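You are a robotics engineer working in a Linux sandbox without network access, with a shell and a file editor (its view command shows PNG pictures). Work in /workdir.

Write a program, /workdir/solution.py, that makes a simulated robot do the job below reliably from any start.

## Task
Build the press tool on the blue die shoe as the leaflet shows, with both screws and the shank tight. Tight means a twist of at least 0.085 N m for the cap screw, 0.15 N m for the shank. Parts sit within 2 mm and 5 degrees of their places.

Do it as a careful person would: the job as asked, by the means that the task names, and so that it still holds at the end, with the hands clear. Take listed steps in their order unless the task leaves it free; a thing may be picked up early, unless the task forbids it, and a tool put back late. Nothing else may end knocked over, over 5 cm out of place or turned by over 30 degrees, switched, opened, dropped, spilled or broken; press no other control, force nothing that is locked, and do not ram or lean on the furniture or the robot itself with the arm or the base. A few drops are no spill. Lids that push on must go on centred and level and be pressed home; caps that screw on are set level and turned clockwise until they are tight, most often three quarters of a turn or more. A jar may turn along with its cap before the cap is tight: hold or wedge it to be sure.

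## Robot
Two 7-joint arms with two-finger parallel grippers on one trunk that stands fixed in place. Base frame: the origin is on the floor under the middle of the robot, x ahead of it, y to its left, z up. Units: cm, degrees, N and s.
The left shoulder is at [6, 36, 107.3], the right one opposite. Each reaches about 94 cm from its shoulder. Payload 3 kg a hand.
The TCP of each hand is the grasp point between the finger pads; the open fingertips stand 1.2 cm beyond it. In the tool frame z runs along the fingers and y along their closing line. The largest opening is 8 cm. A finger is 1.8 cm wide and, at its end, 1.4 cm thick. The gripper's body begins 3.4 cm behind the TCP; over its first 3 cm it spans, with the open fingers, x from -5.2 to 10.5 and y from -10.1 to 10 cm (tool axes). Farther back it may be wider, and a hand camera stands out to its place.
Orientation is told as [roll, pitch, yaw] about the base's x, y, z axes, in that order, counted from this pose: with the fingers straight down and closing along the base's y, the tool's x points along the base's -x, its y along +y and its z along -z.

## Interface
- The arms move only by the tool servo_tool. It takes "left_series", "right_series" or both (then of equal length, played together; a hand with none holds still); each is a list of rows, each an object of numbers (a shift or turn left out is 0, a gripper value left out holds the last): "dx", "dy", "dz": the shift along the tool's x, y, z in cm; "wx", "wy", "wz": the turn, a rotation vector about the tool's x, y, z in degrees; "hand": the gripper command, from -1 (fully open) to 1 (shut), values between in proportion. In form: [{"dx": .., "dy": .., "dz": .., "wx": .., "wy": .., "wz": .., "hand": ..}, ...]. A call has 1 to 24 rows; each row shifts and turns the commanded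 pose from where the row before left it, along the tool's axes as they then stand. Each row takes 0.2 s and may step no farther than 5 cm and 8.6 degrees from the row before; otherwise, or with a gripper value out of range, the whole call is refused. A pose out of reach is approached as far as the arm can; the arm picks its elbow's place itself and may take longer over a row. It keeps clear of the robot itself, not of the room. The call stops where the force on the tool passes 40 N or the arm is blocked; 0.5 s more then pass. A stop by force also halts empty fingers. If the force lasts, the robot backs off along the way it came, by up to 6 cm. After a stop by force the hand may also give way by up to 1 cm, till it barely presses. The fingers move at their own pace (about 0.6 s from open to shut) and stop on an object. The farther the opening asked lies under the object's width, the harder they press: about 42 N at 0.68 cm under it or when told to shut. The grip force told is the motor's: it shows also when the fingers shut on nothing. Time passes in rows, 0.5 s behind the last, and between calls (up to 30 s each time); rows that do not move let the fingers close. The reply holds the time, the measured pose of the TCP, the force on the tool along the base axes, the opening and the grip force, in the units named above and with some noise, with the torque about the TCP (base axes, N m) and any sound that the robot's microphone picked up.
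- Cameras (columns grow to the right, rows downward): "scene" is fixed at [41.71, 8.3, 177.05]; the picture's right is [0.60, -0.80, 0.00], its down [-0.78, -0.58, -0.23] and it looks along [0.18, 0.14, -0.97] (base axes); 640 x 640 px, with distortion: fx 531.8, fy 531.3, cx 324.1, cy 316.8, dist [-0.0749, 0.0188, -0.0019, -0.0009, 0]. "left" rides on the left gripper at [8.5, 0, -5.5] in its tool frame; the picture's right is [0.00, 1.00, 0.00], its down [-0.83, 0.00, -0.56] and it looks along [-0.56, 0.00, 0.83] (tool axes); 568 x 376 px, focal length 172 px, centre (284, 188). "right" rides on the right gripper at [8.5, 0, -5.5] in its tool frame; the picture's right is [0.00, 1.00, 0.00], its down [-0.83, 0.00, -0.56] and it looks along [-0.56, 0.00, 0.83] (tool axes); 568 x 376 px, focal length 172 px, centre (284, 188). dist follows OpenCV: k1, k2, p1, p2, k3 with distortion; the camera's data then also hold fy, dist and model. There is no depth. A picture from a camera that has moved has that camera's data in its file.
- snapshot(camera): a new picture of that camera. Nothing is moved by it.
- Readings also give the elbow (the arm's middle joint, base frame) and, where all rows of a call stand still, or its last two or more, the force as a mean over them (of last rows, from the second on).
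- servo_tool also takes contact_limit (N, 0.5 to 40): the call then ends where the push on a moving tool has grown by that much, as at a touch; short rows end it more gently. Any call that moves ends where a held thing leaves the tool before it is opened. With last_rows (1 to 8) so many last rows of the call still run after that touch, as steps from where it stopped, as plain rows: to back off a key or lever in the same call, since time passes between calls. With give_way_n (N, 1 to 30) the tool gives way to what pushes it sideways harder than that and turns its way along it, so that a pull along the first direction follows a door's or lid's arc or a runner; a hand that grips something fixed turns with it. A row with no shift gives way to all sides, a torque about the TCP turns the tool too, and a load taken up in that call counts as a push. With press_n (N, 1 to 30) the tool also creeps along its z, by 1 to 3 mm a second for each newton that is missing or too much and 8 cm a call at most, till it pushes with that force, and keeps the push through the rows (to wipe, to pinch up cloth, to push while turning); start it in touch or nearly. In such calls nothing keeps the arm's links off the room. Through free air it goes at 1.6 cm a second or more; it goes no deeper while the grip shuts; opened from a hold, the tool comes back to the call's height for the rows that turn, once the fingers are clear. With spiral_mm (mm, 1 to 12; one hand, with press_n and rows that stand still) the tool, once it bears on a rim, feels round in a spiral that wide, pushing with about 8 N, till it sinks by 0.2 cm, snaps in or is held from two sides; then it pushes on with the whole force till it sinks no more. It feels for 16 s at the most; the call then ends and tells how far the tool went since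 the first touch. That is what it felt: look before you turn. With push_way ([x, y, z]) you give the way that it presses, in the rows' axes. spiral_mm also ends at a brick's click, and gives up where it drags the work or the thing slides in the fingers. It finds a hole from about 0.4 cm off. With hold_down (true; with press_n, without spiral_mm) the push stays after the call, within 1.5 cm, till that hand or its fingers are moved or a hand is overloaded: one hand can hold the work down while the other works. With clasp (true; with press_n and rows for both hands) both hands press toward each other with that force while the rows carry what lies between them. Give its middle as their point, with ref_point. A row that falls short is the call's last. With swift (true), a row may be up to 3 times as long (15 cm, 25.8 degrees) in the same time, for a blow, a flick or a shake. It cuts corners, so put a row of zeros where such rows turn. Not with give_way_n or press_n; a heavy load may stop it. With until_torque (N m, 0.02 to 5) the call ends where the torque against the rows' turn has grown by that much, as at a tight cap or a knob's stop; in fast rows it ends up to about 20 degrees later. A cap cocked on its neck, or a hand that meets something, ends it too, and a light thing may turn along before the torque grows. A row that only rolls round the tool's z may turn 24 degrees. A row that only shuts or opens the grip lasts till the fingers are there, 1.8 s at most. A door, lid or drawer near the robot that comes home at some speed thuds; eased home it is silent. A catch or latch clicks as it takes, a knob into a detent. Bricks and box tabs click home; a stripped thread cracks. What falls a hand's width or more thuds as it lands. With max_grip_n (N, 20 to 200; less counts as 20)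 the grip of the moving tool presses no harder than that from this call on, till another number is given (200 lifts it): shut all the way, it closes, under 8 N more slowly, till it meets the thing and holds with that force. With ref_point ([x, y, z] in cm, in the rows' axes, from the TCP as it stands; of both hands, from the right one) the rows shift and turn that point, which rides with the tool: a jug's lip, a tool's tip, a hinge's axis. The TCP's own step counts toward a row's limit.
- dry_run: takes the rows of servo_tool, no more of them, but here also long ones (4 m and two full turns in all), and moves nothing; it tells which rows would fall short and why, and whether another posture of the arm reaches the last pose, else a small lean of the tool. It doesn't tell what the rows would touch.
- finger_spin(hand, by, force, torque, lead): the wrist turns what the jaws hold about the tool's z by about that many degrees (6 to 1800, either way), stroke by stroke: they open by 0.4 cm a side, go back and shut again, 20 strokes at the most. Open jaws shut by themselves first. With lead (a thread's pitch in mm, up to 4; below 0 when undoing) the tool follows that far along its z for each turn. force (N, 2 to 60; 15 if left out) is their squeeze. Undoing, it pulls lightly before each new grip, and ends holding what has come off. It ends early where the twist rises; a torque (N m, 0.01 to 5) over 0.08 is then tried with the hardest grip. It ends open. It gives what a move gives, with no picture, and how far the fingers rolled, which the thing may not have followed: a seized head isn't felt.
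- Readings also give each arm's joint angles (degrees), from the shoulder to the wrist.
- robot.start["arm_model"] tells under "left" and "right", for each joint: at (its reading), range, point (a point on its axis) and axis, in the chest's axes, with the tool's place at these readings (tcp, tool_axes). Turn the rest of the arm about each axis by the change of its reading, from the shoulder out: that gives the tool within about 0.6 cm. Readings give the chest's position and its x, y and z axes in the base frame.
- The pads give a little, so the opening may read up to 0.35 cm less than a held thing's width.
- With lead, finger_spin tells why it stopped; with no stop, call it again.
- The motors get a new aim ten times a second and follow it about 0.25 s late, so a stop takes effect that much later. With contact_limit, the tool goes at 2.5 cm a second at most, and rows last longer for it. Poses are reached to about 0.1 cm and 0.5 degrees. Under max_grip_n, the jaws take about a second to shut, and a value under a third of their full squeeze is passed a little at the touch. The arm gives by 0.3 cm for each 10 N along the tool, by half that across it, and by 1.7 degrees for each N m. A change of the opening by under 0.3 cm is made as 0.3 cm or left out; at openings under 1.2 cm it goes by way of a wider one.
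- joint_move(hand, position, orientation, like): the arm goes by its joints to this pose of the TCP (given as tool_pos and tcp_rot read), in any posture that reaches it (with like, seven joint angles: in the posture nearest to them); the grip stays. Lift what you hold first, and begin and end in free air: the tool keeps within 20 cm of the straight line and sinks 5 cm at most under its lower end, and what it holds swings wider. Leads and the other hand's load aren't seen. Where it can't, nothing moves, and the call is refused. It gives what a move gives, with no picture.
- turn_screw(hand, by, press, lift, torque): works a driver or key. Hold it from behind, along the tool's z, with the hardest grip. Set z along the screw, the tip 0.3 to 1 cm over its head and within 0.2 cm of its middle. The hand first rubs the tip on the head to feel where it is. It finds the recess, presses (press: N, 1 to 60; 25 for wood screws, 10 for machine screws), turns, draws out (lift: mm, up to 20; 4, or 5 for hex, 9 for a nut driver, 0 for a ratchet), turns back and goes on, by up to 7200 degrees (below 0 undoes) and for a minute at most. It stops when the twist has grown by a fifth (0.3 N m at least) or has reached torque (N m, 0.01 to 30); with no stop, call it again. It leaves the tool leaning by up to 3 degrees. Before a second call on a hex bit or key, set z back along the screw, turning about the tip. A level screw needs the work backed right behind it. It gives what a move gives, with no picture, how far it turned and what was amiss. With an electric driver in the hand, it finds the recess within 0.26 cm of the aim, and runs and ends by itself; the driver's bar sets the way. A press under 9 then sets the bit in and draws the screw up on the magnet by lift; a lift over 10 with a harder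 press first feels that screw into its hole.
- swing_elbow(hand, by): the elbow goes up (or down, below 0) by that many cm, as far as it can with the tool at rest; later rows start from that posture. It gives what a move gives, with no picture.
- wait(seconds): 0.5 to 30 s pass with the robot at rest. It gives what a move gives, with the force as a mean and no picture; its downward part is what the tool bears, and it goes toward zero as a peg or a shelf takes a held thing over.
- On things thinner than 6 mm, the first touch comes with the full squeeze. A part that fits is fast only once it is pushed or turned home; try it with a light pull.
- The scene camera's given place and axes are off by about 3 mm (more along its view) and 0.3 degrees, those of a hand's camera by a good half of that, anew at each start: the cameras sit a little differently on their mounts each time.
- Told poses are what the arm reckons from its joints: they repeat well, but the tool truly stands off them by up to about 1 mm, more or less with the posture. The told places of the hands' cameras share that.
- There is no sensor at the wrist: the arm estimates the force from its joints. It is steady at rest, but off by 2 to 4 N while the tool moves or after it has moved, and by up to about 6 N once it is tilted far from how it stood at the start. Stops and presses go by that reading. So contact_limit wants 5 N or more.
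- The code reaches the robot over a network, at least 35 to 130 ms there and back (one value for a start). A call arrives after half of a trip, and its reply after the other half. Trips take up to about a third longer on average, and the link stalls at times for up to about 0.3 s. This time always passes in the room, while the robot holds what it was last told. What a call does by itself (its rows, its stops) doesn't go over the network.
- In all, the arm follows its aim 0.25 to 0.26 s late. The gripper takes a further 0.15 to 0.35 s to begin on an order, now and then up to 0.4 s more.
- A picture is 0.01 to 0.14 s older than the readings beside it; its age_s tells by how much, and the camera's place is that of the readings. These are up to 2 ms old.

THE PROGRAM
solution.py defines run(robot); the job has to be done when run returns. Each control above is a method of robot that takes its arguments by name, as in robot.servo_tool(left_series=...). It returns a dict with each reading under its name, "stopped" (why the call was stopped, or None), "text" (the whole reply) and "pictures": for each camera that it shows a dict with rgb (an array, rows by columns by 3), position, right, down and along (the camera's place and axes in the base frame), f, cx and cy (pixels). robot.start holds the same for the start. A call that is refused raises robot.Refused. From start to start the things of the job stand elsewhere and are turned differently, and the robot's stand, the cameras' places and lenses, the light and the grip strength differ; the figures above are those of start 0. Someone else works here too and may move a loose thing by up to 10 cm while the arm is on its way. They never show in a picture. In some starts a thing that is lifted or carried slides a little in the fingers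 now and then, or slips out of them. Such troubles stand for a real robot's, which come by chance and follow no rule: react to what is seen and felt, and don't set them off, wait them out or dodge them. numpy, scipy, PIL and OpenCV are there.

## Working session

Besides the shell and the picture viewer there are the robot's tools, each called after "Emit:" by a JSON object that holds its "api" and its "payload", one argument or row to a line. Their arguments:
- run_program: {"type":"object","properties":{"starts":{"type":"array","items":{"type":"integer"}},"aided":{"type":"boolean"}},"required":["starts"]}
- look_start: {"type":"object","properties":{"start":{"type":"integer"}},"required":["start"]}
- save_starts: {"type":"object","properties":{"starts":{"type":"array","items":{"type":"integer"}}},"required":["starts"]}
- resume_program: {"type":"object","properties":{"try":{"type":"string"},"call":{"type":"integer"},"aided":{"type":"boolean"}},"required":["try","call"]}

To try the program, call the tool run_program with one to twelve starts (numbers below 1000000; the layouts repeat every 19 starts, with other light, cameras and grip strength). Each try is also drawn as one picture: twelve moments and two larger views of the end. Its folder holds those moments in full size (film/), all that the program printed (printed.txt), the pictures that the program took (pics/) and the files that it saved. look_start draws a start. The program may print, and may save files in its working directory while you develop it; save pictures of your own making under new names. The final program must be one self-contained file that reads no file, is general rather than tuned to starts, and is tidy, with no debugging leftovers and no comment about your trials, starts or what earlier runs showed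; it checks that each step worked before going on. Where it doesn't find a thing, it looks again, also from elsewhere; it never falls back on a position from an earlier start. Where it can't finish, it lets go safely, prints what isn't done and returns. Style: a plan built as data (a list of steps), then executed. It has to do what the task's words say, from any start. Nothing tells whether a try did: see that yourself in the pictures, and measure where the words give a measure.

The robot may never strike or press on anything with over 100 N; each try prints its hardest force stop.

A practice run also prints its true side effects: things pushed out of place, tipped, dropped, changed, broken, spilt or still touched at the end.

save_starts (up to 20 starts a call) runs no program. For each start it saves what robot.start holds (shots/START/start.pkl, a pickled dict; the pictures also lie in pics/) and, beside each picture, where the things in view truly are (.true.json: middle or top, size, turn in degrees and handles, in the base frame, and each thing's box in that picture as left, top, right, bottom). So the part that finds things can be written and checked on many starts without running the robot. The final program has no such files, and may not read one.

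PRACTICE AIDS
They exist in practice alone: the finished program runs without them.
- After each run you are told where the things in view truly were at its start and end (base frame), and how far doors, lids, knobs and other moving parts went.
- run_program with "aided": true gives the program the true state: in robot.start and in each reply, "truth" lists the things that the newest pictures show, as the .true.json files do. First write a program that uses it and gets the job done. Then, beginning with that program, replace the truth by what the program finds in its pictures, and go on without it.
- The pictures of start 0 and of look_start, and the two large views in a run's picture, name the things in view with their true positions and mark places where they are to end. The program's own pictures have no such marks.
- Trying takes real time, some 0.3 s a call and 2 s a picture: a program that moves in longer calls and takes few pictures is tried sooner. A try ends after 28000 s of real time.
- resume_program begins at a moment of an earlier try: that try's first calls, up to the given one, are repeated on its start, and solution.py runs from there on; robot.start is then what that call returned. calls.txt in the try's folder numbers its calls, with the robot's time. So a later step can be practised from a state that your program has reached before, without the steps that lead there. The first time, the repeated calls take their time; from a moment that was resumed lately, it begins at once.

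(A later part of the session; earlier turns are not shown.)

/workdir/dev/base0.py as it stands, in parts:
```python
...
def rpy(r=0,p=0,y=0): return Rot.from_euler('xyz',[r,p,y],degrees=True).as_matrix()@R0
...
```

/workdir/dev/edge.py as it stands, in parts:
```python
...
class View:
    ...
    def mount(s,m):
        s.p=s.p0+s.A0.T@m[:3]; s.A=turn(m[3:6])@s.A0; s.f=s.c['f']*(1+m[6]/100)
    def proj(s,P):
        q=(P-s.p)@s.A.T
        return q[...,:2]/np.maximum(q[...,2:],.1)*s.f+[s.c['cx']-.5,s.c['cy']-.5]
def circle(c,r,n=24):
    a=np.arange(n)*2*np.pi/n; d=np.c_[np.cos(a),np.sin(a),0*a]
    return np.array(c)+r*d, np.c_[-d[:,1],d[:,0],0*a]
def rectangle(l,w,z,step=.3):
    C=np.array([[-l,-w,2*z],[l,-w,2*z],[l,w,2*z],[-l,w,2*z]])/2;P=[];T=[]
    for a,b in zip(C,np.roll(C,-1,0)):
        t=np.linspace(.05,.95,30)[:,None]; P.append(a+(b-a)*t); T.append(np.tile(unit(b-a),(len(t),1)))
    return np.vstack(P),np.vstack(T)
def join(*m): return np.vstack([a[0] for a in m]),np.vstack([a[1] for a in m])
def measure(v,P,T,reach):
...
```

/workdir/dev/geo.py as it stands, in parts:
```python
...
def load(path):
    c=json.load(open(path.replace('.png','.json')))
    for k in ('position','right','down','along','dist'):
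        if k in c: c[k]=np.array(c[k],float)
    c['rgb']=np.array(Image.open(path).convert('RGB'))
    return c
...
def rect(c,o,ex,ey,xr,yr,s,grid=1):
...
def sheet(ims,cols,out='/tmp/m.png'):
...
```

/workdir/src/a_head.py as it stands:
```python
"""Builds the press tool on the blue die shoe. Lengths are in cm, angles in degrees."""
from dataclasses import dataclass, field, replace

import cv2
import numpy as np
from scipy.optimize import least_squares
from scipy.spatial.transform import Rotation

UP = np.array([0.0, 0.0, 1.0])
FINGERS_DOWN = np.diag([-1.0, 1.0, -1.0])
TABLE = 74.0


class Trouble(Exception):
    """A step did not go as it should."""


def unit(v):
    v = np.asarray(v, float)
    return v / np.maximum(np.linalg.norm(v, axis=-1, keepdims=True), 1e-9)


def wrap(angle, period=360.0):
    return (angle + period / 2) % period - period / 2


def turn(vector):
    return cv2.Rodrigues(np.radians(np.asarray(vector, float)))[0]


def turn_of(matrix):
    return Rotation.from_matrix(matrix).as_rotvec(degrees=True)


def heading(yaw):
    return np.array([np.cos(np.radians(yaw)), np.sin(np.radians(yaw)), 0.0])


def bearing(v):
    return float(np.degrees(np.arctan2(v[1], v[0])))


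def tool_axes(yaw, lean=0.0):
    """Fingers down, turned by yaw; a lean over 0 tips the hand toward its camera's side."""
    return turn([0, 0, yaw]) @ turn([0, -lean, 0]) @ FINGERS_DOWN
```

Emit:
{"api": "run_program", "payload": {
  "starts": [1,2,8,13,14,17],
  "aided": true
}}

```text
start 1: the program ran to its end; ended at 111 s after 80 calls; force stops 0; side effects: none; picture: runs/005_start1/film.png
truly, at the start (base frame, cm): guide pillar middle [66.1, 29.0, 79.3], turned -104.0 degrees; die bush middle [61.9, 40.3, 75.1], turned 64.0 degrees; die spring middle [81.5, 27.1, 75.5], turned -108.0 degrees; punch middle [65.0, 24.6, 77.3], turned -104.0 degrees; guide pillar middle [61.5, 30.2, 79.3], turned -104.0 degrees; die bush middle [47.6, 0.9, 75.1], turned 65.0 degrees; die spring middle [51.7, 9.4, 75.5], turned -118.0 degrees; punch middle [60.4, 25.8, 77.3], turned -104.0 degrees; stripper plate middle [48.8, -33.4, 75.8], turned -84.0 degrees; punch plate middle [56.0, -32.6, 76.0], turned -84.0 degrees; clamp bridge middle [63.1, -31.9, 76.3], turned -84.0 degrees; cap screw middle [64.0, 20.7, 76.7], turned -104.0 degrees; cap screw middle [59.4, 21.9, 76.7], turned -104.0 degrees; shank middle [60.5, 16.5, 77.6], turned -104.0 degrees; hex driver middle [68.8, -16.2, 80.9], turned -128.0 degrees; white tool block middle [61.9, 22.3, 75.3], turned -104.0 degrees
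truly, at the end (base frame, cm): guide pillar middle [66.1, 29.0, 79.3], turned -104.0 degrees; die bush middle [61.9, 40.3, 75.1], turned 64.0 degrees; die spring middle [81.5, 27.1, 75.5], turned -108.0 degrees; punch middle [65.0, 24.6, 77.3], turned -104.0 degrees; guide pillar middle [61.5, 30.2, 79.3], turned -104.0 degrees; die bush middle [47.6, 0.9, 75.1], turned 65.0 degrees; die spring middle [51.7, 9.4, 75.5], turned -118.0 degrees; punch middle [60.4, 25.8, 77.3], turned -104.0 degrees; stripper plate middle [48.8, -33.4, 75.8], turned -84.0 degrees; punch plate middle [56.0, -32.6, 76.0], turned -84.0 degrees; clamp bridge middle [63.1, -31.9, 76.3], turned -84.0 degrees; cap screw middle [64.0, 20.7, 76.7], turned -104.0 degrees; cap screw middle [59.4, 21.9, 76.7], turned -104.0 degrees; shank middle [60.5, 16.5, 77.6], turned -104.0 degrees; wooden rest middle [56.0, -32.6, 74.7], turned -84.0 degrees; white tool block middle [61.9, 22.3, 75.3], turned -104.0 degrees
.01] [0.  0.  0.1] F [1.4, -0.7, 0.5] elbow [30.71, -29.3, 127.6]
long right [63.5 -3.6 81.4] err [ 0.06  0.04 -0.08] [0. 0. 0.] F [-0.4, -0.7, 0.8] elbow [29.89, -24.61, 126.3]
long0 right [55.5 -6.6 89.4] err [ 0.05  0.01 -0.09] [ 0.1 -0.5  0.2] F [1.7, -0.9, -0.1] elbow [22.52, -28.59, 134.49]
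long0 right [61.5 -3.6 86.4] err [ 0.03  0.   -0.04] [0. 0. 0.] F [0.0, -1.2, 1.8] elbow [27.3, -25.69, 129.8]
rest right [61.5 -3.6 86.4] err [ 0.03  0.01 -0.04] [0. 0. 0.] F [0.1, -1.1, 1.7] elbow [27.3, -25.69, 129.8]
slow right [61.5 -3.6 85.4] err [ 0.02  0.04 -0.06] [0. 0. 0.] F [0.5, -2.0, 1.9] elbow [27.71, -25.5, 129.4]
slower right [61.5 -3.6 84.9] err [ 0.05  0.02 -0.06] [0. 0. 0.] F [0.1, -0.6, 2.4] elbow [27.81, -25.4, 129.19]
slower right [61.5 -3.6 84.4] err [ 0.04  0.01 -0.07] [-0.1  0.   0. ] F [-0.3, -0.2, 2.8] elbow [28.0, -25.29, 128.89]
long0 right [55.5 -3.6 89.4] err [ 0.06 -0.05 -0.13] [-0.2 -0.2  0.1] F [0.9, -2.0, -0.5] elbow [23.31, -27.5, 133.71]
long0 right [61.5 -3.6 86.4] err [0.05 0.01 0.  ] [ 0.   0.  -0.1] F [-2.2, -2.1, 1.5] elbow [27.29, -25.8, 129.89]
rest right [61.5 -3.6 86.4] err [ 0.01  0.   -0.01] [ 0.  -0.1  0.1] F [-2.1, -2.2, 1.2] elbow [27.29, -25.8, 129.89]
slow right [61.5 -3.6 85.4] err [ 0.09  0.05 -0.03] [ 0.  -0.1  0.1] F [-1.0, -1.0, 1.5] elbow [27.7, -25.59, 129.4]
slower right [61.5 -3.6 84.9] err [ 0.07  0.05 -0.05] [ 0.  -0.1  0.1] F [0.0, -1.4, 2.6] elbow [27.89, -25.51, 129.19]
slower right [61.5 -3.6 84.4] err [ 0.06  0.03 -0.06] [ 0.  -0.1  0.1] F [-0.9, -1.3, 1.9] elbow [27.98, -25.39, 128.9]
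long0 right [55.5 -0.6 89.4] err [ 0.05  0.01 -0.11] [-0.1 -0.1 -0. ] F [-0.4, -1.7, 0.3] elbow [23.92, -26.39, 132.82]
long0 right [61.5 -3.6 86.4] err [ 0.06  0.1  -0.1 ] [0.1 0.2 0.1] F [-1.0, -0.6, 0.1] elbow [27.4, -25.8, 129.79]
rest right [61.5 -3.6 86.4] err [ 0.06  0.09 -0.08] [0.1 0.  0.2] F [-0.5, -0.2, -0.2] elbow [27.31, -25.79, 129.82]
slow right [61.5 -3.6 85.4] err [ 0.03  0.08 -0.06] [0.2 0.  0.2] F [-0.7, -1.4, 1.1] elbow [27.7, -25.61, 129.37]
slower right [61.5 -3.6 84.9] err [ 0.05  0.07 -0.07] [0.1 0.  0.2] F [-0.2, -1.2, 1.5] elbow [27.91, -25.5, 129.17]
slower right [61.5 -3.6 84.4] err [ 0.03  0.05 -0.06] [0.1 0.  0.2] F [-0.3, -0.4, 1.4] elbow [28.08, -25.39, 128.9]
tilt right [61.5 -3.6 86.4] err [-0.    0.03 -0.08] [-0.1  0.1 -0. ] F [0.0, 0.0, 0.1] elbow [23.58, -22.41, 131.21]
 right [ 42 -36 103] err [ 0.02  0.04 -0.07] [ 0.  -0.3  0.1] F [1.4, -0.3, -0.8] elbow [-3.01, -41.0, 138.3]

start 2: the program ran to its end; ended at 112 s after 80 calls; force stops 0; side effects: none; picture: runs/005_start2/film.png
truly, at the start (base frame, cm): guide pillar middle [73.9, 20.8, 79.3], turned -84.0 degrees; die bush middle [82.3, 20.9, 75.1], turned -146.0 degrees; die spring middle [84.7, -5.3, 75.5], turned -151.0 degrees; punch middle [74.4, 16.4, 77.3], turned -84.0 degrees; guide pillar middle [69.2, 20.3, 79.3], turned -84.0 degrees; die bush middle [62.9, -7.8, 75.1], turned -120.0 degrees; die spring middle [84.7, -20.7, 75.5], turned 178.0 degrees; punch middle [69.6, 15.8, 77.3], turned -84.0 degrees; stripper plate middle [59.1, -36.8, 75.8], turned -84.0 degrees; punch plate middle [66.3, -36.0, 76.0], turned -84.0 degrees; clamp bridge middle [73.5, -35.3, 76.3], turned -84.0 degrees; cap screw middle [74.8, 12.4, 76.7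], turned -84.0 degrees; cap screw middle [70.1, 11.9, 76.7], turned -84.0 degrees; shank middle [73.0, 7.2, 77.6], turned -84.0 degrees; wooden rest middle [66.3, -36.0, 74.7], turned -84.0 degrees; wheel guard middle [75.0, 73.0, 85.6], turned -90.0 degrees
truly, at the end (base frame, cm): guide pillar middle [73.9, 20.8, 79.3], turned -84.0 degrees; die bush middle [82.3, 20.9, 75.1], turned -146.0 degrees; die spring middle [84.7, -5.3, 75.5], turned -151.0 degrees; punch middle [74.4, 16.4, 77.3], turned -84.0 degrees; guide pillar middle [69.2, 20.3, 79.3], turned -84.0 degrees; die bush middle [62.9, -7.8, 75.1], turned -120.0 degrees; die spring middle [84.7, -20.7, 75.5], turned 178.0 degrees; punch middle [69.6, 15.8, 77.3], turned -84.0 degrees; stripper plate middle [59.1, -36.8, 75.8], turned -84.0 degrees; punch plate middle [66.3, -36.0, 76.0], turned -84.0 degrees; clamp bridge middle [73.5, -35.3, 76.3], turned -84.0 degrees; cap screw middle [74.8, 12.4, 76.7], turned -84.0 degrees; cap screw middle [70.1, 11.9, 76.7], turned -84.0 degrees; shank middle [73.0, 7.2, 77.6], turned -84.0 degrees; wooden rest middle [66.3, -36.0, 74.7], turned -84.0 degrees; new wheel middle [70.0, 52.0, 75.6], turned -90.0 degrees
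1.4] err [ 0.01  0.04 -0.14] [ 0.1  0.2 -0. ] F [0.3, -0.6, 1.7] elbow [33.6, -27.4, 122.48]
long0 right [ 65.3 -16.2  89.4] err [-0.06 -0.06 -0.16] [0.1 0.  0. ] F [-0.7, 0.8, -0.2] elbow [26.61, -30.81, 132.09]
long0 right [ 71.3 -13.2  86.4] err [ 0.05 -0.04  0.01] [-0.2 -0.1  0.1] F [-2.7, -1.0, -0.4] elbow [31.09, -28.11, 126.6]
rest right [ 71.3 -13.2  86.4] err [ 0.04 -0.03 -0.12] [-0.2 -0.1  0.1] F [-2.2, -1.2, 0.0] elbow [31.09, -28.11, 126.6]
slow right [ 71.3 -13.2  85.4] err [ 0.02 -0.02 -0.06] [-0.2 -0.1  0.1] F [-0.5, -1.5, 0.5] elbow [31.42, -28.0, 126.2]
slower right [ 71.3 -13.2  84.9] err [ 0.03 -0.01 -0.09] [-0.2 -0.1  0.1] F [-0.5, -1.8, 0.1] elbow [31.61, -27.91, 125.91]
slower right [ 71.3 -13.2  84.4] err [ 0.01 -0.01 -0.09] [-0.2 -0.1  0.1] F [-0.5, -1.4, 0.0] elbow [31.7, -27.9, 125.7]
long0 right [ 65.3 -13.2  89.4] err [ 0.03 -0.06 -0.02] [ 0.1 -0.1  0.1] F [-1.1, 0.2, 0.3] elbow [27.0, -29.81, 131.51]
long0 right [ 71.3 -13.2  86.4] err [-0.05  0.04 -0.1 ] [ 0.1 -0.  -0.3] F [0.7, -0.4, 0.8] elbow [31.1, -28.11, 126.6]
rest right [ 71.3 -13.2  86.4] err [-0.04  0.   -0.09] [ 0.1 -0.2 -0.1] F [0.8, 0.3, 0.6] elbow [31.1, -28.2, 126.7]
slow right [ 71.3 -13.2  85.4] err [ 0.02 -0.02 -0.06] [ 0.1 -0.2 -0.1] F [1.0, 0.3, 1.3] elbow [31.39, -28.09, 126.18]
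slower right [ 71.3 -13.2  84.9] err [ 0.02  0.01 -0.08] [ 0.1 -0.2 -0.1] F [1.3, 0.7, 1.4] elbow [31.59, -27.99, 125.89]
slower right [ 71.3 -13.2  84.4] err [-0.01  0.02 -0.05] [ 0.1 -0.2 -0.1] F [1.2, 0.6, 2.0] elbow [31.71, -27.92, 125.71]
long0 right [ 65.3 -10.2  89.4] err [-0.06 -0.02 -0.11] [ 0.1 -0.1  0.1] F [2.0, -0.4, 0.2] elbow [27.41, -28.7, 130.9]
long0 right [ 71.3 -13.2  86.4] err [-0.01  0.1  -0.1 ] [ 0.1  0.5 -0. ] F [-0.4, -1.0, -0.5] elbow [31.2, -28.09, 126.48]
rest right [ 71.3 -13.2  86.4] err [-0.02  0.05 -0.08] [-0.   0.3  0.1] F [-0.3, -1.3, -0.3] elbow [31.2, -28.09, 126.48]
slow right [ 71.3 -13.2  85.4] err [0.08 0.   0.  ] [-0.   0.3  0.1] F [1.5, -0.1, 0.0] elbow [31.5, -28.12, 126.1]
slower right [ 71.3 -13.2  84.9] err [ 0.04  0.02 -0.05] [-0.   0.3  0.1] F [1.7, -0.2, -0.1] elbow [31.71, -28.01, 125.81]
slower right [ 71.3 -13.2  84.4] err [ 0.05  0.01 -0.04] [-0.   0.3  0.1] F [1.0, 0.1, 0.0] elbow [31.79, -27.91, 125.6]
tilt right [ 71.3 -13.2  86.4] err [ 0.03 -0.02 -0.05] [-0.1  0.1 -0. ] F [0.5, 1.3, 0.9] elbow [28.31, -25.62, 128.8]
 right [ 42 -36 103] err [ 0.05  0.01 -0.12] [-0.2 -0.2 -0. ] F [0.4, -0.5, -0.6] elbow [-2.99, -38.9, 138.59]

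start 8: the program ran to its end; ended at 107 s after 80 calls; force stops 0; side effects: none; picture: runs/005_start8/film.png
truly, at the start (base frame, cm): guide pillar middle [54.7, 20.8, 79.3], turned -109.0 degrees; die bush middle [60.0, 19.6, 75.1], turned -100.0 degrees; die spring middle [51.5, 37.3, 75.5], turned -32.0 degrees; punch middle [53.2, 16.6, 77.3], turned -109.0 degrees; guide pillar middle [50.2, 22.4, 79.3], turned -109.0 degrees; die bush middle [65.0, 32.3, 75.1], turned -153.0 degrees; die spring middle [42.8, 30.3, 75.5], turned -42.0 degrees; punch middle [48.7, 18.2, 77.3], turned -109.0 degrees; stripper plate middle [51.8, -26.4, 75.8], turned -101.0 degrees; punch plate middle [58.9, -27.9, 76.0], turned -101.0 degrees; clamp bridge middle [66.0, -29.3, 76.3], turned -101.0 degrees; cap screw middle [51.9, 12.8, 76.7], turned -109.0 degrees; cap screw middle [47.4, 14.4, 76.7], turned -109.0 degrees; shank middle [48.0, 8.9, 77.6], turned -109.0 degrees; hex driver middle [74.5, -11.8, 80.9], turned -63.0 degrees; wooden rest middle [58.9, -27.9, 74.7], turned -101.0 degrees
truly, at the end (base frame, cm): guide pillar middle [54.7, 20.8, 79.3], turned -109.0 degrees; die bush middle [60.0, 19.6, 75.1], turned -100.0 degrees; die spring middle [51.5, 37.3, 75.5], turned -32.0 degrees; punch middle [53.2, 16.6, 77.3], turned -109.0 degrees; guide pillar middle [50.2, 22.4, 79.3], turned -109.0 degrees; die bush middle [65.0, 32.3, 75.1], turned -153.0 degrees; die spring middle [42.8, 30.3, 75.5], turned -42.0 degrees; punch middle [48.7, 18.2, 77.3], turned -109.0 degrees; stripper plate middle [51.8, -26.4, 75.8], turned -101.0 degrees; punch plate middle [58.9, -27.9, 76.0], turned -101.0 degrees; clamp bridge middle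 [66.0, -29.3, 76.3], turned -101.0 degrees; cap screw middle [51.9, 12.8, 76.7], turned -109.0 degrees; cap screw middle [47.4, 14.4, 76.7], turned -109.0 degrees; shank middle [48.0, 8.9, 77.6], turned -109.0 degrees; wooden rest middle [58.9, -27.9, 74.7], turned -101.0 degrees; white tool block middle [49.9, 14.5, 75.3], turned -109.0 degrees
.4] elbow [31.3, -27.2, 125.9]
long right [63.3  1.4 81.4] err [-0.05  0.02 -0.05] [0.1 0.  0.1] F [-0.6, -1.6, -2.3] elbow [30.4, -23.01, 124.72]
long0 right [55.3 -1.6 89.4] err [-0.03 -0.02 -0.07] [0.  0.  0.1] F [-0.6, 0.9, -2.1] elbow [23.82, -27.18, 133.23]
long0 right [61.3  1.4 86.4] err [-0.03  0.06 -0.07] [-0.   0.3  0.1] F [-1.5, -0.6, -1.1] elbow [28.1, -24.11, 128.18]
rest right [61.3  1.4 86.4] err [-0.07  0.01 -0.07] [0.1 0.1 0.3] F [-1.8, -0.1, -1.2] elbow [28.1, -24.11, 128.18]
slow right [61.3  1.4 85.4] err [-0.06  0.02  0.04] [0.1 0.1 0.3] F [-1.7, 0.4, -2.2] elbow [28.4, -23.99, 127.8]
slower right [61.3  1.4 84.9] err [-0.07  0.02  0.  ] [0.1 0.2 0.3] F [0.0, -0.5, -1.1] elbow [28.51, -23.87, 127.61]
slower right [61.3  1.4 84.4] err [-0.07  0.02 -0.03] [0.1 0.1 0.3] F [-0.1, 0.4, -0.8] elbow [28.7, -23.81, 127.3]
long0 right [55.3  1.4 89.4] err [-0.02 -0.05 -0.01] [-0.  -0.2 -0. ] F [1.3, -0.6, -3.5] elbow [24.39, -25.99, 132.31]
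long0 right [61.3  1.4 86.4] err [-0.04  0.04 -0.06] [-0.1  0.   0. ] F [-0.9, 0.4, -2.3] elbow [28.12, -24.02, 128.21]
rest right [61.3  1.4 86.4] err [-0.04  0.04 -0.04] [-0.1 -0.1 -0. ] F [-1.0, 0.6, -2.4] elbow [28.0, -23.98, 128.2]
slow right [61.3  1.4 85.4] err [-0.01  0.05 -0.01] [-0.1 -0.1 -0. ] F [-0.8, -0.4, -1.2] elbow [28.39, -23.89, 127.81]
slower right [61.3  1.4 84.9] err [0.01 0.03 0.  ] [-0.1 -0.1 -0. ] F [0.0, 0.8, -0.4] elbow [28.52, -23.82, 127.61]
slower right [61.3  1.4 84.4] err [-0.03  0.02  0.  ] [-0.1 -0.1 -0. ] F [-0.4, 0.2, -1.9] elbow [28.68, -23.69, 127.3]
long0 right [55.3  4.4 89.4] err [-0.03 -0.02  0.  ] [-0.2  0.2  0.2] F [0.4, 0.1, -3.7] elbow [25.09, -24.71, 131.19]
long0 right [61.3  1.4 86.4] err [-0.02 -0.04  0.03] [ 0.1 -0.1 -0.1] F [0.3, 1.7, -0.9] elbow [27.99, -24.09, 128.31]
rest right [61.3  1.4 86.4] err [-0.04 -0.05  0.02] [ 0.  -0.2  0.1] F [0.4, 1.9, -1.1] elbow [27.99, -24.09, 128.31]
slow right [61.3  1.4 85.4] err [-0.02  0.04  0.01] [ 0.  -0.2  0.1] F [0.3, 0.8, 0.6] elbow [28.3, -23.91, 127.79]
slower right [61.3  1.4 84.9] err [-0.02  0.02 -0.01] [ 0.  -0.2  0.1] F [-0.4, 0.3, -1.6] elbow [28.52, -23.79, 127.6]
slower right [61.3  1.4 84.4] err [-0.02  0.03 -0.07] [ 0.  -0.2  0.1] F [0.6, 0.2, -1.6] elbow [28.59, -23.69, 127.32]
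tilt right [61.3  1.4 86.4] err [-0.01  0.08  0.01] [ 0.   0.2 -0.2] F [1.4, 1.7, -1.8] elbow [23.99, -21.0, 130.11]
 right [ 42 -36 103] err [-0.01 -0.04 -0.06] [ 0.3 -0.3  0.2] F [1.2, 1.0, -4.2] elbow [-3.1, -40.8, 138.31]

start 13: the program ran to its end; ended at 115 s after 80 calls; force stops 0; side effects: none; picture: runs/005_start13/film.png
truly, at the start (base frame, cm): guide pillar middle [82.2, 31.5, 79.3], turned -89.0 degrees; die bush middle [90.9, 20.9, 75.1], turned -96.0 degrees; die spring middle [82.8, 37.4, 75.5], turned 61.0 degrees; punch middle [82.3, 27.0, 77.3], turned -89.0 degrees; guide pillar middle [77.4, 31.4, 79.3], turned -89.0 degrees; die bush middle [69.3, 2.6, 75.1], turned -149.0 degrees; die spring middle [68.4, -14.7, 75.5], turned 6.0 degrees; punch middle [77.5, 26.9, 77.3], turned -89.0 degrees; stripper plate middle [65.9, -30.7, 75.8], turned -104.0 degrees; punch plate middle [72.9, -32.5, 76.0], turned -104.0 degrees; clamp bridge middle [79.9, -34.3, 76.3], turned -104.0 degrees; cap screw middle [82.3, 23.0, 76.7], turned -89.0 degrees; cap screw middle [77.5, 22.9, 76.7], turned -89.0 degrees; shank middle [80.0, 18.0, 77.6], turned -89.0 degrees; white tool block middle [79.9, 24.0, 75.3], turned -89.0 degrees; wooden rest middle [72.9, -32.5, 74.7], turned -104.0 degrees
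truly, at the end (base frame, cm): guide pillar middle [82.2, 31.5, 79.3], turned -89.0 degrees; die bush middle [90.9, 20.9, 75.1], turned -96.0 degrees; die spring middle [82.8, 37.4, 75.5], turned 61.0 degrees; punch middle [82.3, 27.0, 77.3], turned -89.0 degrees; guide pillar middle [77.4, 31.4, 79.3], turned -89.0 degrees; die bush middle [69.3, 2.6, 75.1], turned -149.0 degrees; die spring middle [68.4, -14.7, 75.5], turned 6.0 degrees; punch middle [77.5, 26.9, 77.3], turned -89.0 degrees; stripper plate middle [65.9, -30.7, 75.8], turned -104.0 degrees; punch plate middle [72.9, -32.5, 76.0], turned -104.0 degrees; clamp bridge middle [79.9, -34.3, 76.3], turned -104.0 degrees; cap screw middle [82.3, 23.0, 76.7], turned -89.0 degrees; cap screw middle [77.5, 22.9, 76.7], turned -89.0 degrees; shank middle [80.0, 18.0, 77.6], turned -89.0 degrees; wooden rest middle [72.9, -32.5, 74.7], turned -104.0 degrees

long right [77.1 -3.9 81.4] err [ 0.11 -0.03 -0.04] [ 0.2 -0.2  0.2] F [-0.2, -1.1, -1.0] elbow [35.59, -24.0, 114.3]
long0 right [70.3 -6.4 89.4] err [ 0.06 -0.13 -0.05] [ 0.2 -0.2 -0.1] F [0.2, -1.0, 1.1] elbow [31.0, -27.39, 126.41]
long0 right [76.3 -3.4 86.4] err [ 0.1   0.02 -0.05] [ 0.2 -0.1 -0.3] F [-0.4, -0.6, -0.3] elbow [34.61, -24.11, 117.6]
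rest right [76.3 -3.4 86.4] err [ 0.1  -0.03 -0.07] [ 0.2 -0.2 -0.1] F [-0.6, -0.3, -0.3] elbow [34.59, -24.21, 117.8]
slow right [76.3 -3.4 85.4] err [ 0.09 -0.02 -0.05] [ 0.2 -0.2 -0.1] F [-1.0, -0.6, 0.0] elbow [34.69, -24.12, 117.32]
slower right [76.3 -3.4 84.9] err [ 0.12 -0.04 -0.03] [ 0.2 -0.2 -0.1] F [-0.1, -0.6, 0.7] elbow [34.81, -24.09, 117.0]
slower right [76.3 -3.4 84.4] err [ 0.09 -0.06 -0.1 ] [ 0.2 -0.2 -0.1] F [-0.5, -0.7, 0.9] elbow [34.9, -24.0, 116.8]
long0 right [70.3 -3.4 89.4] err [ 0.01 -0.07 -0.01] [ 0.3 -0.1  0. ] F [-0.9, -0.1, -1.3] elbow [31.3, -26.09, 125.3]
long0 right [76.3 -3.4 86.4] err [ 0.09 -0.04 -0.01] [-0.  -0.1 -0.2] F [-0.2, -1.0, -0.1] elbow [34.59, -24.1, 117.71]
rest right [76.3 -3.4 86.4] err [ 0.08 -0.04 -0.03] [ 0.  -0.2  0.1] F [0.0, -0.7, -0.1] elbow [34.59, -24.1, 117.79]
slow right [76.3 -3.4 85.4] err [ 0.07 -0.05 -0.11] [-0.1 -0.2  0.1] F [-0.4, -0.8, -0.1] elbow [34.71, -23.99, 117.29]
slower right [76.3 -3.4 84.9] err [ 0.08 -0.05 -0.05] [ 0.  -0.2  0.1] F [-1.3, -0.5, -0.6] elbow [34.79, -24.02, 117.0]
slower right [76.3 -3.4 84.4] err [ 0.08 -0.06 -0.06] [-0.1 -0.2  0.1] F [-1.3, -0.1, -0.2] elbow [34.81, -23.89, 116.81]
long0 right [70.3 -0.4 89.4] err [ 0.01 -0.02 -0.01] [-0.1 -0.1 -0. ] F [0.6, -0.5, 0.9] elbow [31.7, -24.52, 123.9]
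long0 right [76.3 -3.4 86.4] err [ 0.1  -0.06 -0.02] [ 0.1 -0.  -0.2] F [-0.7, -0.3, 0.1] elbow [34.59, -24.09, 117.68]
rest right [76.3 -3.4 86.4] err [ 0.05 -0.06 -0.08] [ 0.   0.  -0.1] F [-1.3, -0.1, -0.9] elbow [34.59, -24.0, 117.69]
slow right [76.3 -3.4 85.4] err [ 0.06 -0.05 -0.04] [ 0.   0.  -0.1] F [-1.0, -1.5, 0.5] elbow [34.69, -23.99, 117.22]
slower right [76.3 -3.4 84.9] err [ 0.08 -0.07 -0.05] [ 0.   0.  -0.1] F [-1.5, -2.3, 0.3] elbow [34.79, -23.9, 117.0]
slower right [76.3 -3.4 84.4] err [ 0.08 -0.06 -0.07] [ 0.   0.  -0.1] F [-2.0, -1.3, -0.6] elbow [34.81, -23.89, 116.7]
tilt right [76.3 -3.4 86.4] err [ 0.04 -0.02 -0.06] [-0.1 -0.1 -0. ] F [-2.1, -1.6, -0.9] elbow [31.38, -23.0, 123.19]
 right [ 42 -36 103] err [ 0.07  0.01 -0.22] [ 0.3 -0.1  0.2] F [-1.1, -0.3, -0.9] elbow [-2.98, -37.79, 138.72]

start 14: the program ran to its end; ended at 109 s after 80 calls; force stops 0; side effects: none; picture: runs/005_start14/film.png
truly, at the start (base frame, cm): guide pillar middle [78.0, 39.6, 79.3], turned -99.0 degrees; die bush middle [68.5, 1.4, 75.1], turned 61.0 degrees; die spring middle [89.8, 23.7, 75.5], turned 80.0 degrees; punch middle [77.3, 35.2, 77.3], turned -99.0 degrees; guide pillar middle [73.3, 40.4, 79.3], turned -99.0 degrees; die bush middle [85.9, 0.0, 75.1], turned -60.0 degrees; die spring middle [66.7, -3.7, 75.5], turned -1.0 degrees; punch middle [72.6, 35.9, 77.3], turned -99.0 degrees; stripper plate middle [66.8, -21.4, 75.8], turned -61.0 degrees; punch plate middle [73.1, -17.9, 76.0], turned -61.0 degrees; clamp bridge middle [79.3, -14.4, 76.3], turned -61.0 degrees; cap screw middle [76.7, 31.2, 76.7], turned -99.0 degrees; cap screw middle [72.0, 32.0, 76.7], turned -99.0 degrees; shank middle [73.6,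 26.7, 77.6], turned -99.0 degrees; wooden rest middle [73.1, -17.9, 74.7], turned -61.0 degrees; hex driver middle [90.6, -20.3, 80.9], turned -68.0 degrees
truly, at the end (base frame, cm): guide pillar middle [78.0, 39.6, 79.3], turned -99.0 degrees; die bush middle [68.5, 1.4, 75.1], turned 61.0 degrees; die spring middle [89.8, 23.7, 75.5], turned 80.0 degrees; punch middle [77.3, 35.2, 77.3], turned -99.0 degrees; guide pillar middle [73.3, 40.4, 79.3], turned -99.0 degrees; die bush middle [85.9, 0.0, 75.1], turned -60.0 degrees; die spring middle [66.7, -3.7, 75.5], turned -1.0 degrees; punch middle [72.6, 35.9, 77.3], turned -99.0 degrees; stripper plate middle [66.8, -21.4, 75.8], turned -61.0 degrees; punch plate middle [73.1, -17.9, 76.0], turned -61.0 degrees; clamp bridge middle [79.3, -14.4, 76.3], turned -61.0 degrees; cap screw middle [76.7, 31.2, 76.7], turned -99.0 degrees; cap screw middle [72.0, 32.0, 76.7], turned -99.0 degrees; shank middle [73.6, 26.7, 77.6], turned -99.0 degrees; white tool block middle [74.5, 32.6, 75.3], turned -99.0 degrees
[0.3, 0.7, -1.3] elbow [35.5, -23.69, 114.0]
long right [73.1  3.7 81.4] err [ 0.03 -0.11 -0.04] [0.1 0.2 0.2] F [0.3, -1.3, -2.2] elbow [35.0, -22.39, 113.81]
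long0 right [66.6  1.6 89.4] err [ 0.01 -0.02 -0.09] [-0.2 -0.3 -0. ] F [0.5, 0.3, -1.3] elbow [31.5, -26.49, 125.4]
long0 right [72.6  4.6 86.4] err [ 0.01 -0.06 -0.13] [0.  0.1 0. ] F [0.2, 0.5, -1.7] elbow [34.2, -22.3, 116.49]
rest right [72.6  4.6 86.4] err [ 0.01 -0.06 -0.06] [0.  0.  0.1] F [0.4, -0.9, -1.1] elbow [34.2, -22.4, 116.6]
slow right [72.6  4.6 85.4] err [ 0.03 -0.06 -0.05] [0.  0.  0.1] F [0.0, 0.7, -0.3] elbow [34.3, -22.29, 116.13]
slower right [72.6  4.6 84.9] err [ 0.01 -0.05 -0.12] [0.  0.  0.1] F [2.1, -1.6, -0.1] elbow [34.41, -22.21, 115.79]
slower right [72.6  4.6 84.4] err [ 0.03 -0.06 -0.1 ] [0.  0.  0.1] F [-0.3, -0.7, -0.3] elbow [34.4, -22.22, 115.59]
long0 right [66.6  4.6 89.4] err [ 0.08 -0.09 -0.07] [ 0.   0.  -0.1] F [-0.3, 1.1, -1.7] elbow [31.8, -24.8, 123.89]
long0 right [72.6  4.6 86.4] err [ 0.01  0.01 -0.05] [-0.   0.3  0.1] F [0.4, -0.1, -1.3] elbow [34.1, -22.21, 116.39]
rest right [72.6  4.6 86.4] err [ 0.04 -0.07 -0.06] [-0.   0.1  0.3] F [0.8, 0.5, -2.0] elbow [34.09, -22.21, 116.51]
slow right [72.6  4.6 85.4] err [ 0.05 -0.07 -0.1 ] [-0.   0.1  0.2] F [0.5, -0.2, -0.7] elbow [34.31, -22.09, 115.99]
slower right [72.6  4.6 84.9] err [ 0.06 -0.04 -0.1 ] [-0.   0.1  0.2] F [-0.1, 0.5, 0.6] elbow [34.31, -22.13, 115.71]
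slower right [72.6  4.6 84.4] err [ 0.04 -0.03 -0.1 ] [-0.   0.1  0.2] F [0.1, -0.4, -0.3] elbow [34.41, -22.0, 115.5]
long0 right [66.6  7.6 89.4] err [-0.02 -0.02 -0.1 ] [ 0.  -0.3  0.2] F [0.1, 0.3, -2.1] elbow [32.11, -23.2, 122.2]
long0 right [72.6  4.6 86.4] err [ 0.02 -0.06 -0.1 ] [0.1 0.  0.1] F [-0.1, -1.1, -0.6] elbow [34.19, -22.39, 116.49]
rest right [72.6  4.6 86.4] err [ 0.03 -0.08 -0.06] [ 0.  -0.1  0.2] F [-0.4, 0.3, 0.1] elbow [34.21, -22.4, 116.59]
slow right [72.6  4.6 85.4] err [ 0.01 -0.08 -0.04] [ 0.  -0.1  0.2] F [1.0, -0.5, -1.0] elbow [34.3, -22.41, 116.09]
slower right [72.6  4.6 84.9] err [ 0.03 -0.06 -0.06] [ 0.  -0.1  0.2] F [0.4, -1.0, -1.3] elbow [34.4, -22.3, 115.8]
slower right [72.6  4.6 84.4] err [ 0.03 -0.07 -0.06] [ 0.  -0.1  0.2] F [2.1, 0.5, -1.2] elbow [34.4, -22.3, 115.61]
tilt right [72.6  4.6 86.4] err [ 0.07 -0.07 -0.01] [ 0.   0.1 -0.1] F [-0.4, -0.1, -0.1] elbow [31.2, -21.8, 122.5]
 right [ 42 -36 103] err [ 0.03  0.   -0.02] [ 0.1 -0.3  0. ] F [1.0, 1.0, -1.8] elbow [-3.18, -35.7, 138.61]

start 17: the program ran to its end; ended at 106 s after 80 calls; force stops 0; side effects: none; picture: runs/005_start17/film.png
truly, at the start (base frame, cm): guide pillar middle [60.4, 40.9, 79.3], turned -100.0 degrees; die bush middle [64.4, 11.9, 75.1], turned -177.0 degrees; die spring middle [63.8, 3.1, 75.5], turned -15.0 degrees; punch middle [59.6, 36.5, 77.3], turned -100.0 degrees; guide pillar middle [55.7, 41.7, 79.3], turned -100.0 degrees; die bush middle [68.6, 6.6, 75.1], turned 154.0 degrees; die spring middle [43.2, 19.2, 75.5], turned -35.0 degrees; punch middle [54.9, 37.3, 77.3], turned -100.0 degrees; stripper plate middle [46.1, -13.7, 75.8], turned -102.0 degrees; punch plate middle [53.1, -15.2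, 76.0], turned -102.0 degrees; clamp bridge middle [60.2, -16.6, 76.3], turned -102.0 degrees; cap screw middle [58.9, 32.5, 76.7], turned -100.0 degrees; cap screw middle [54.2, 33.4, 76.7], turned -100.0 degrees; shank middle [55.7, 28.0, 77.6], turned -100.0 degrees; white tool block middle [56.7, 33.9, 75.3], turned -100.0 degrees; hex driver middle [73.6, -21.5, 80.9], turned -81.0 degrees
truly, at the end (base frame, cm): guide pillar middle [60.4, 40.9, 79.3], turned -100.0 degrees; die bush middle [64.4, 11.9, 75.1], turned -177.0 degrees; die spring middle [63.8, 3.1, 75.5], turned -15.0 degrees; punch middle [59.6, 36.5, 77.3], turned -100.0 degrees; guide pillar middle [55.7, 41.7, 79.3], turned -100.0 degrees; die bush middle [68.6, 6.6, 75.1], turned 154.0 degrees; die spring middle [43.2, 19.2, 75.5], turned -35.0 degrees; punch middle [54.9, 37.3, 77.3], turned -100.0 degrees; stripper plate middle [46.1, -13.7, 75.8], turned -102.0 degrees; punch plate middle [53.1, -15.2, 76.0], turned -102.0 degrees; clamp bridge middle [60.2, -16.6, 76.3], turned -102.0 degrees; cap screw middle [58.9, 32.5, 76.7], turned -100.0 degrees; cap screw middle [54.2, 33.4, 76.7], turned -100.0 degrees; shank middle [55.7, 28.0, 77.6], turned -100.0 degrees; white tool block middle [56.7, 33.9, 75.3], turned -100.0 degrees; wooden rest middle [53.1, -15.2, 74.7], turned -102.0 degrees
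1  0.1 -0.2] F [-0.4, -0.1, 0.3] elbow [25.71, -21.89, 129.2]
rest right [56.1  5.8 86.4] err [-0.03  0.08  0.03] [0. 0. 0.] F [-0.5, -0.3, 0.3] elbow [25.69, -21.89, 129.3]
slow right [56.1  5.8 85.4] err [-0.03  0.1  -0.01] [0. 0. 0.] F [-0.1, -0.3, 1.3] elbow [26.0, -21.71, 128.8]
slower right [56.1  5.8 84.9] err [-0.02  0.1   0.02] [-0.1  0.   0. ] F [0.4, -0.4, 0.9] elbow [26.09, -21.61, 128.6]
slower right [56.1  5.8 84.4] err [-0.03  0.1   0.05] [0. 0. 0.] F [0.1, -0.9, 1.3] elbow [26.29, -21.51, 128.39]
long0 right [50.1  5.8 89.4] err [-0.03  0.02 -0.08] [-0.1 -0.  -0.1] F [1.1, -0.7, -0.8] elbow [22.3, -24.0, 132.9]
long0 right [56.1  5.8 86.4] err [-0.02  0.03 -0.02] [-0.1  0.1 -0.1] F [0.0, -1.2, 1.1] elbow [25.71, -22.0, 129.19]
rest right [56.1  5.8 86.4] err [-0.04  0.07  0.03] [-0.1  0.1 -0.1] F [-0.2, -1.3, 1.1] elbow [25.68, -22.0, 129.29]
slow right [56.1  5.8 85.4] err [-0.01  0.08  0.04] [-0.1  0.1 -0.1] F [0.7, -0.6, 1.2] elbow [26.01, -21.72, 128.79]
slower right [56.1  5.8 84.9] err [-0.04  0.07  0.05] [-0.1  0.1 -0.1] F [0.7, -1.3, 0.6] elbow [26.1, -21.6, 128.59]
slower right [56.1  5.8 84.4] err [-0.03  0.09  0.04] [-0.1  0.1 -0.1] F [0.6, -0.9, 0.1] elbow [26.29, -21.5, 128.39]
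long0 right [50.1  8.8 89.4] err [-0.01  0.01 -0.01] [-0.2  0.   0.2] F [0.8, -0.8, -1.3] elbow [23.0, -22.61, 131.81]
long0 right [56.1  5.8 86.4] err [-0.02  0.04  0.05] [ 0.1  0.1 -0.2] F [-0.7, -1.1, 0.9] elbow [25.69, -22.02, 129.3]
rest right [56.1  5.8 86.4] err [-0.02  0.07  0.07] [ 0.  -0.1  0. ] F [-0.4, -1.2, 1.1] elbow [25.69, -22.02, 129.3]
slow right [56.1  5.8 85.4] err [-0.03  0.06 -0.01] [0. 0. 0.] F [0.0, -1.6, 1.0] elbow [26.01, -21.7, 128.79]
slower right [56.1  5.8 84.9] err [-0.03  0.05  0.04] [ 0.  -0.1  0. ] F [0.2, -1.0, 1.6] elbow [26.1, -21.58, 128.61]
slower right [56.1  5.8 84.4] err [-0.    0.09  0.05] [ 0.  -0.1  0. ] F [0.1, -0.8, 1.3] elbow [26.31, -21.5, 128.4]
tilt right [56.1  5.8 86.4] err [-0.02  0.1   0.04] [-0.1  0.2 -0.1] F [-1.1, 0.6, -0.2] elbow [21.3, -19.12, 130.72]
STOP stopped in row 12 (right hand): the arm was blocked; the commanded pose is now the measured one
 right [ 42 -36 103] err [ 0.88  2.8  -1.17] [ 0.2 -1.7  0.1] F [-0.4, -1.8, 1.2] elbow [-1.31, -43.09, 138.28]
["right joints allow a turn about the tool's z of: [160.0, -260.0]", 'the right forearm leant on something, up to 41 N', 'stops so far: 1', 'stopped in row 12 (right hand): the arm was blocked; the commanded pose is now the measured one']
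```

```bash
cd /workdir
cat > /tmp/t.py <<'E'
import sys,glob; sys.path.insert(0,'/workdir/dev')
from edge import *
from base0 import rpy
np.set_printoptions(precision=2,suppress=True,linewidth=170)
out=[]
for d in sorted(glob.glob('runs/005_*')):
  L=pickle.load(open(d+'/log.pkl','rb'))
  S=[l for l in open(d+'/printed.txt') if l.startswith('[')][0]; S=np.array(S.strip('[]\n').split(),float)
  for h in ('left','right'):
    E=[l for l in L if l[0]=='cal' and l[1]==h]
    V=[View(l[2]) for l in E]
    P0,T0=join(rectangle(17,8,0),*[circle([s*p,0,0],r,12) for p,r in((6.2,.7),(1.5,1.01)) for s in(1,-1)])
    def model(x):
        R=turn([0,0,x[10]]); return P0@R.T+x[7:10],T0@R.T
    x0=np.r_[np.zeros(7),S,-90]; sd=np.r_[[.2]*3,[.2]*3,.3,9,9,1,9]
    x=x0.copy()
    for reach in (10,6,3,2,1.5):
        M=[]
        for v in V: v.mount(x[:7]); M.append(measure(v,*model(x),reach))
        def res(x):
            P=model(x)[0];o=[]
            for v,(q,n,w) in zip(V,M): v.mount(x[:7]); o.append(((v.proj(P)-q)*n).sum(1)*w)
            return np.r_[np.concatenate(o),.3*(x-x0)/sd]
        x=least_squares(res,x,loss='cauchy',f_scale=reach/5).x
    D=[]
    for v,(q,n,w) in zip(V,M):
        P=model(x)[0]
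        D.append(least_squares(lambda d:((v.proj(P+d)-q)*n).sum(1)*w,np.zeros(3),loss='cauchy',f_scale=.3).x)
    Rs=[rpy(*l[3][h+'_tcp_rot']) for l in E]
    g=np.mean([R.T@(v.p0-l[3][h+'_tool_pos']) for R,v,l in zip(Rs,V,E)],0)
    c=np.mean([R.T@(v.p-l[3][h+'_tool_pos']) for R,v,l in zip(Rs,V,E)],0)
    A=np.mean([v.A@R for R,v in zip(Rs,V)],0);A0=np.mean([v.A0@R for R,v in zip(Rs,V)],0)
    out.append(dict(d=d,h=h,c=c,A=A,g=g,A0=A0,x=x,E=E))
    print(d[-2:],h[0],x,'%.2f'%np.median(abs(res(x))),'sd',np.std(D,0),'given',g,'cal',c)
pickle.dump(out,open('/tmp/cal.pkl','wb'))
ims=[]
for o in out[:6]:
    l=o['E'][1]; c=dict(l[2]); c.update(position=o['c'],right=o['A'][0],down=o['A'][1],along=o['A'][2])
    ims.append(rect(c,[.88,0,0],[0,1,0],[0,0,-1],(-5.5,5.5),(-2,4),55))
sheet(ims,3)
E
python3 /tmp/t.py
```

```text
t1 l [ -0.14   0.    -0.16  -0.07  -0.37   0.15   0.42  60.96  -3.01  76.57 -89.72] 0.18 sd [0.02 0.01 0.01] given [ 8.46  0.01 -5.54] cal [ 8.55 -0.13 -5.67]
t1 r [  0.15  -0.06   0.08  -0.03  -0.06   0.1    0.15  60.95  -2.89  76.44 -89.98] 0.15 sd [0.01 0.01 0.02] given [ 8.49  0.05 -5.51] cal [ 8.49  0.2  -5.41]
13 l [ -0.18   0.08  -0.42  -0.17   0.02   0.08   0.29  76.04  -3.    76.48 -89.96] 0.14 sd [0.01 0.01 0.01] given [ 8.47  0.02 -5.54] cal [ 8.63 -0.16 -5.93]
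13 r [ -0.24   0.09  -0.16  -0.1    0.    -0.05   0.36  75.99  -2.96  76.58 -90.28] 0.16 sd [0.01 0.02 0.03] given [ 8.5   0.05 -5.52] cal [ 8.52 -0.19 -5.7 ]
14 l [  0.02   0.08   0.25  -0.14  -0.19   0.1    0.66  76.14   6.92  76.43 -89.82] 0.16 sd [0.01 0.01 0.02] given [ 8.46  0.02 -5.53] cal [ 8.26  0.04 -5.37]
14 r [ -0.07   0.2    0.18  -0.27   0.22   0.03   0.87  75.99   7.06  76.38 -89.94] 0.17 sd [0.02 0.02 0.02] given [ 8.51  0.04 -5.51] cal [ 8.23 -0.03 -5.48]
17 l [  0.24   0.02   0.06  -0.02   1.29  -0.63   0.47  55.94   6.71  76.34 -91.24] 0.15 sd [0.01 0.09 0.03] given [ 8.52  0.03 -5.55] cal [ 8.47  0.27 -5.51]
17 r [  0.04   0.12   0.14  -0.01  -0.19  -0.08  -0.07  55.93   6.91  76.4  -89.9 ] 0.17 sd [0.01 0.01 0.03] given [ 8.56  0.   -5.51] cal [ 8.38  0.04 -5.46]
t2 l [  0.11   0.16   0.06  -0.09   0.16   0.16   0.47  70.9  -12.98  76.4  -89.93] 0.13 sd [0.02 0.01 0.02] given [ 8.51 -0.02 -5.53] cal [ 8.35  0.09 -5.58]
t2 r [ -0.08  -0.06  -0.13  -0.05  -0.09   0.03   0.24  71.06 -12.98  76.37 -89.95] 0.14 sd [0.   0.02 0.01] given [ 8.49 -0.02 -5.5 ] cal [ 8.61 -0.1  -5.58]
t8 l [ -0.     0.15   0.38   0.1   -0.06   0.32   0.32  60.97   2.    76.34 -89.67] 0.17 sd [0.02 0.01 0.02] given [ 8.46 -0.01 -5.53] cal [ 8.13 -0.02 -5.3 ]
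t8 r [ -0.03   0.08  -0.36   0.05   0.22  -0.18   0.22  61.03   2.09  76.42 -90.17] 0.16 sd [0.01 0.01 0.02] given [ 8.46  0.03 -5.51] cal [ 8.6   0.   -5.84]
```

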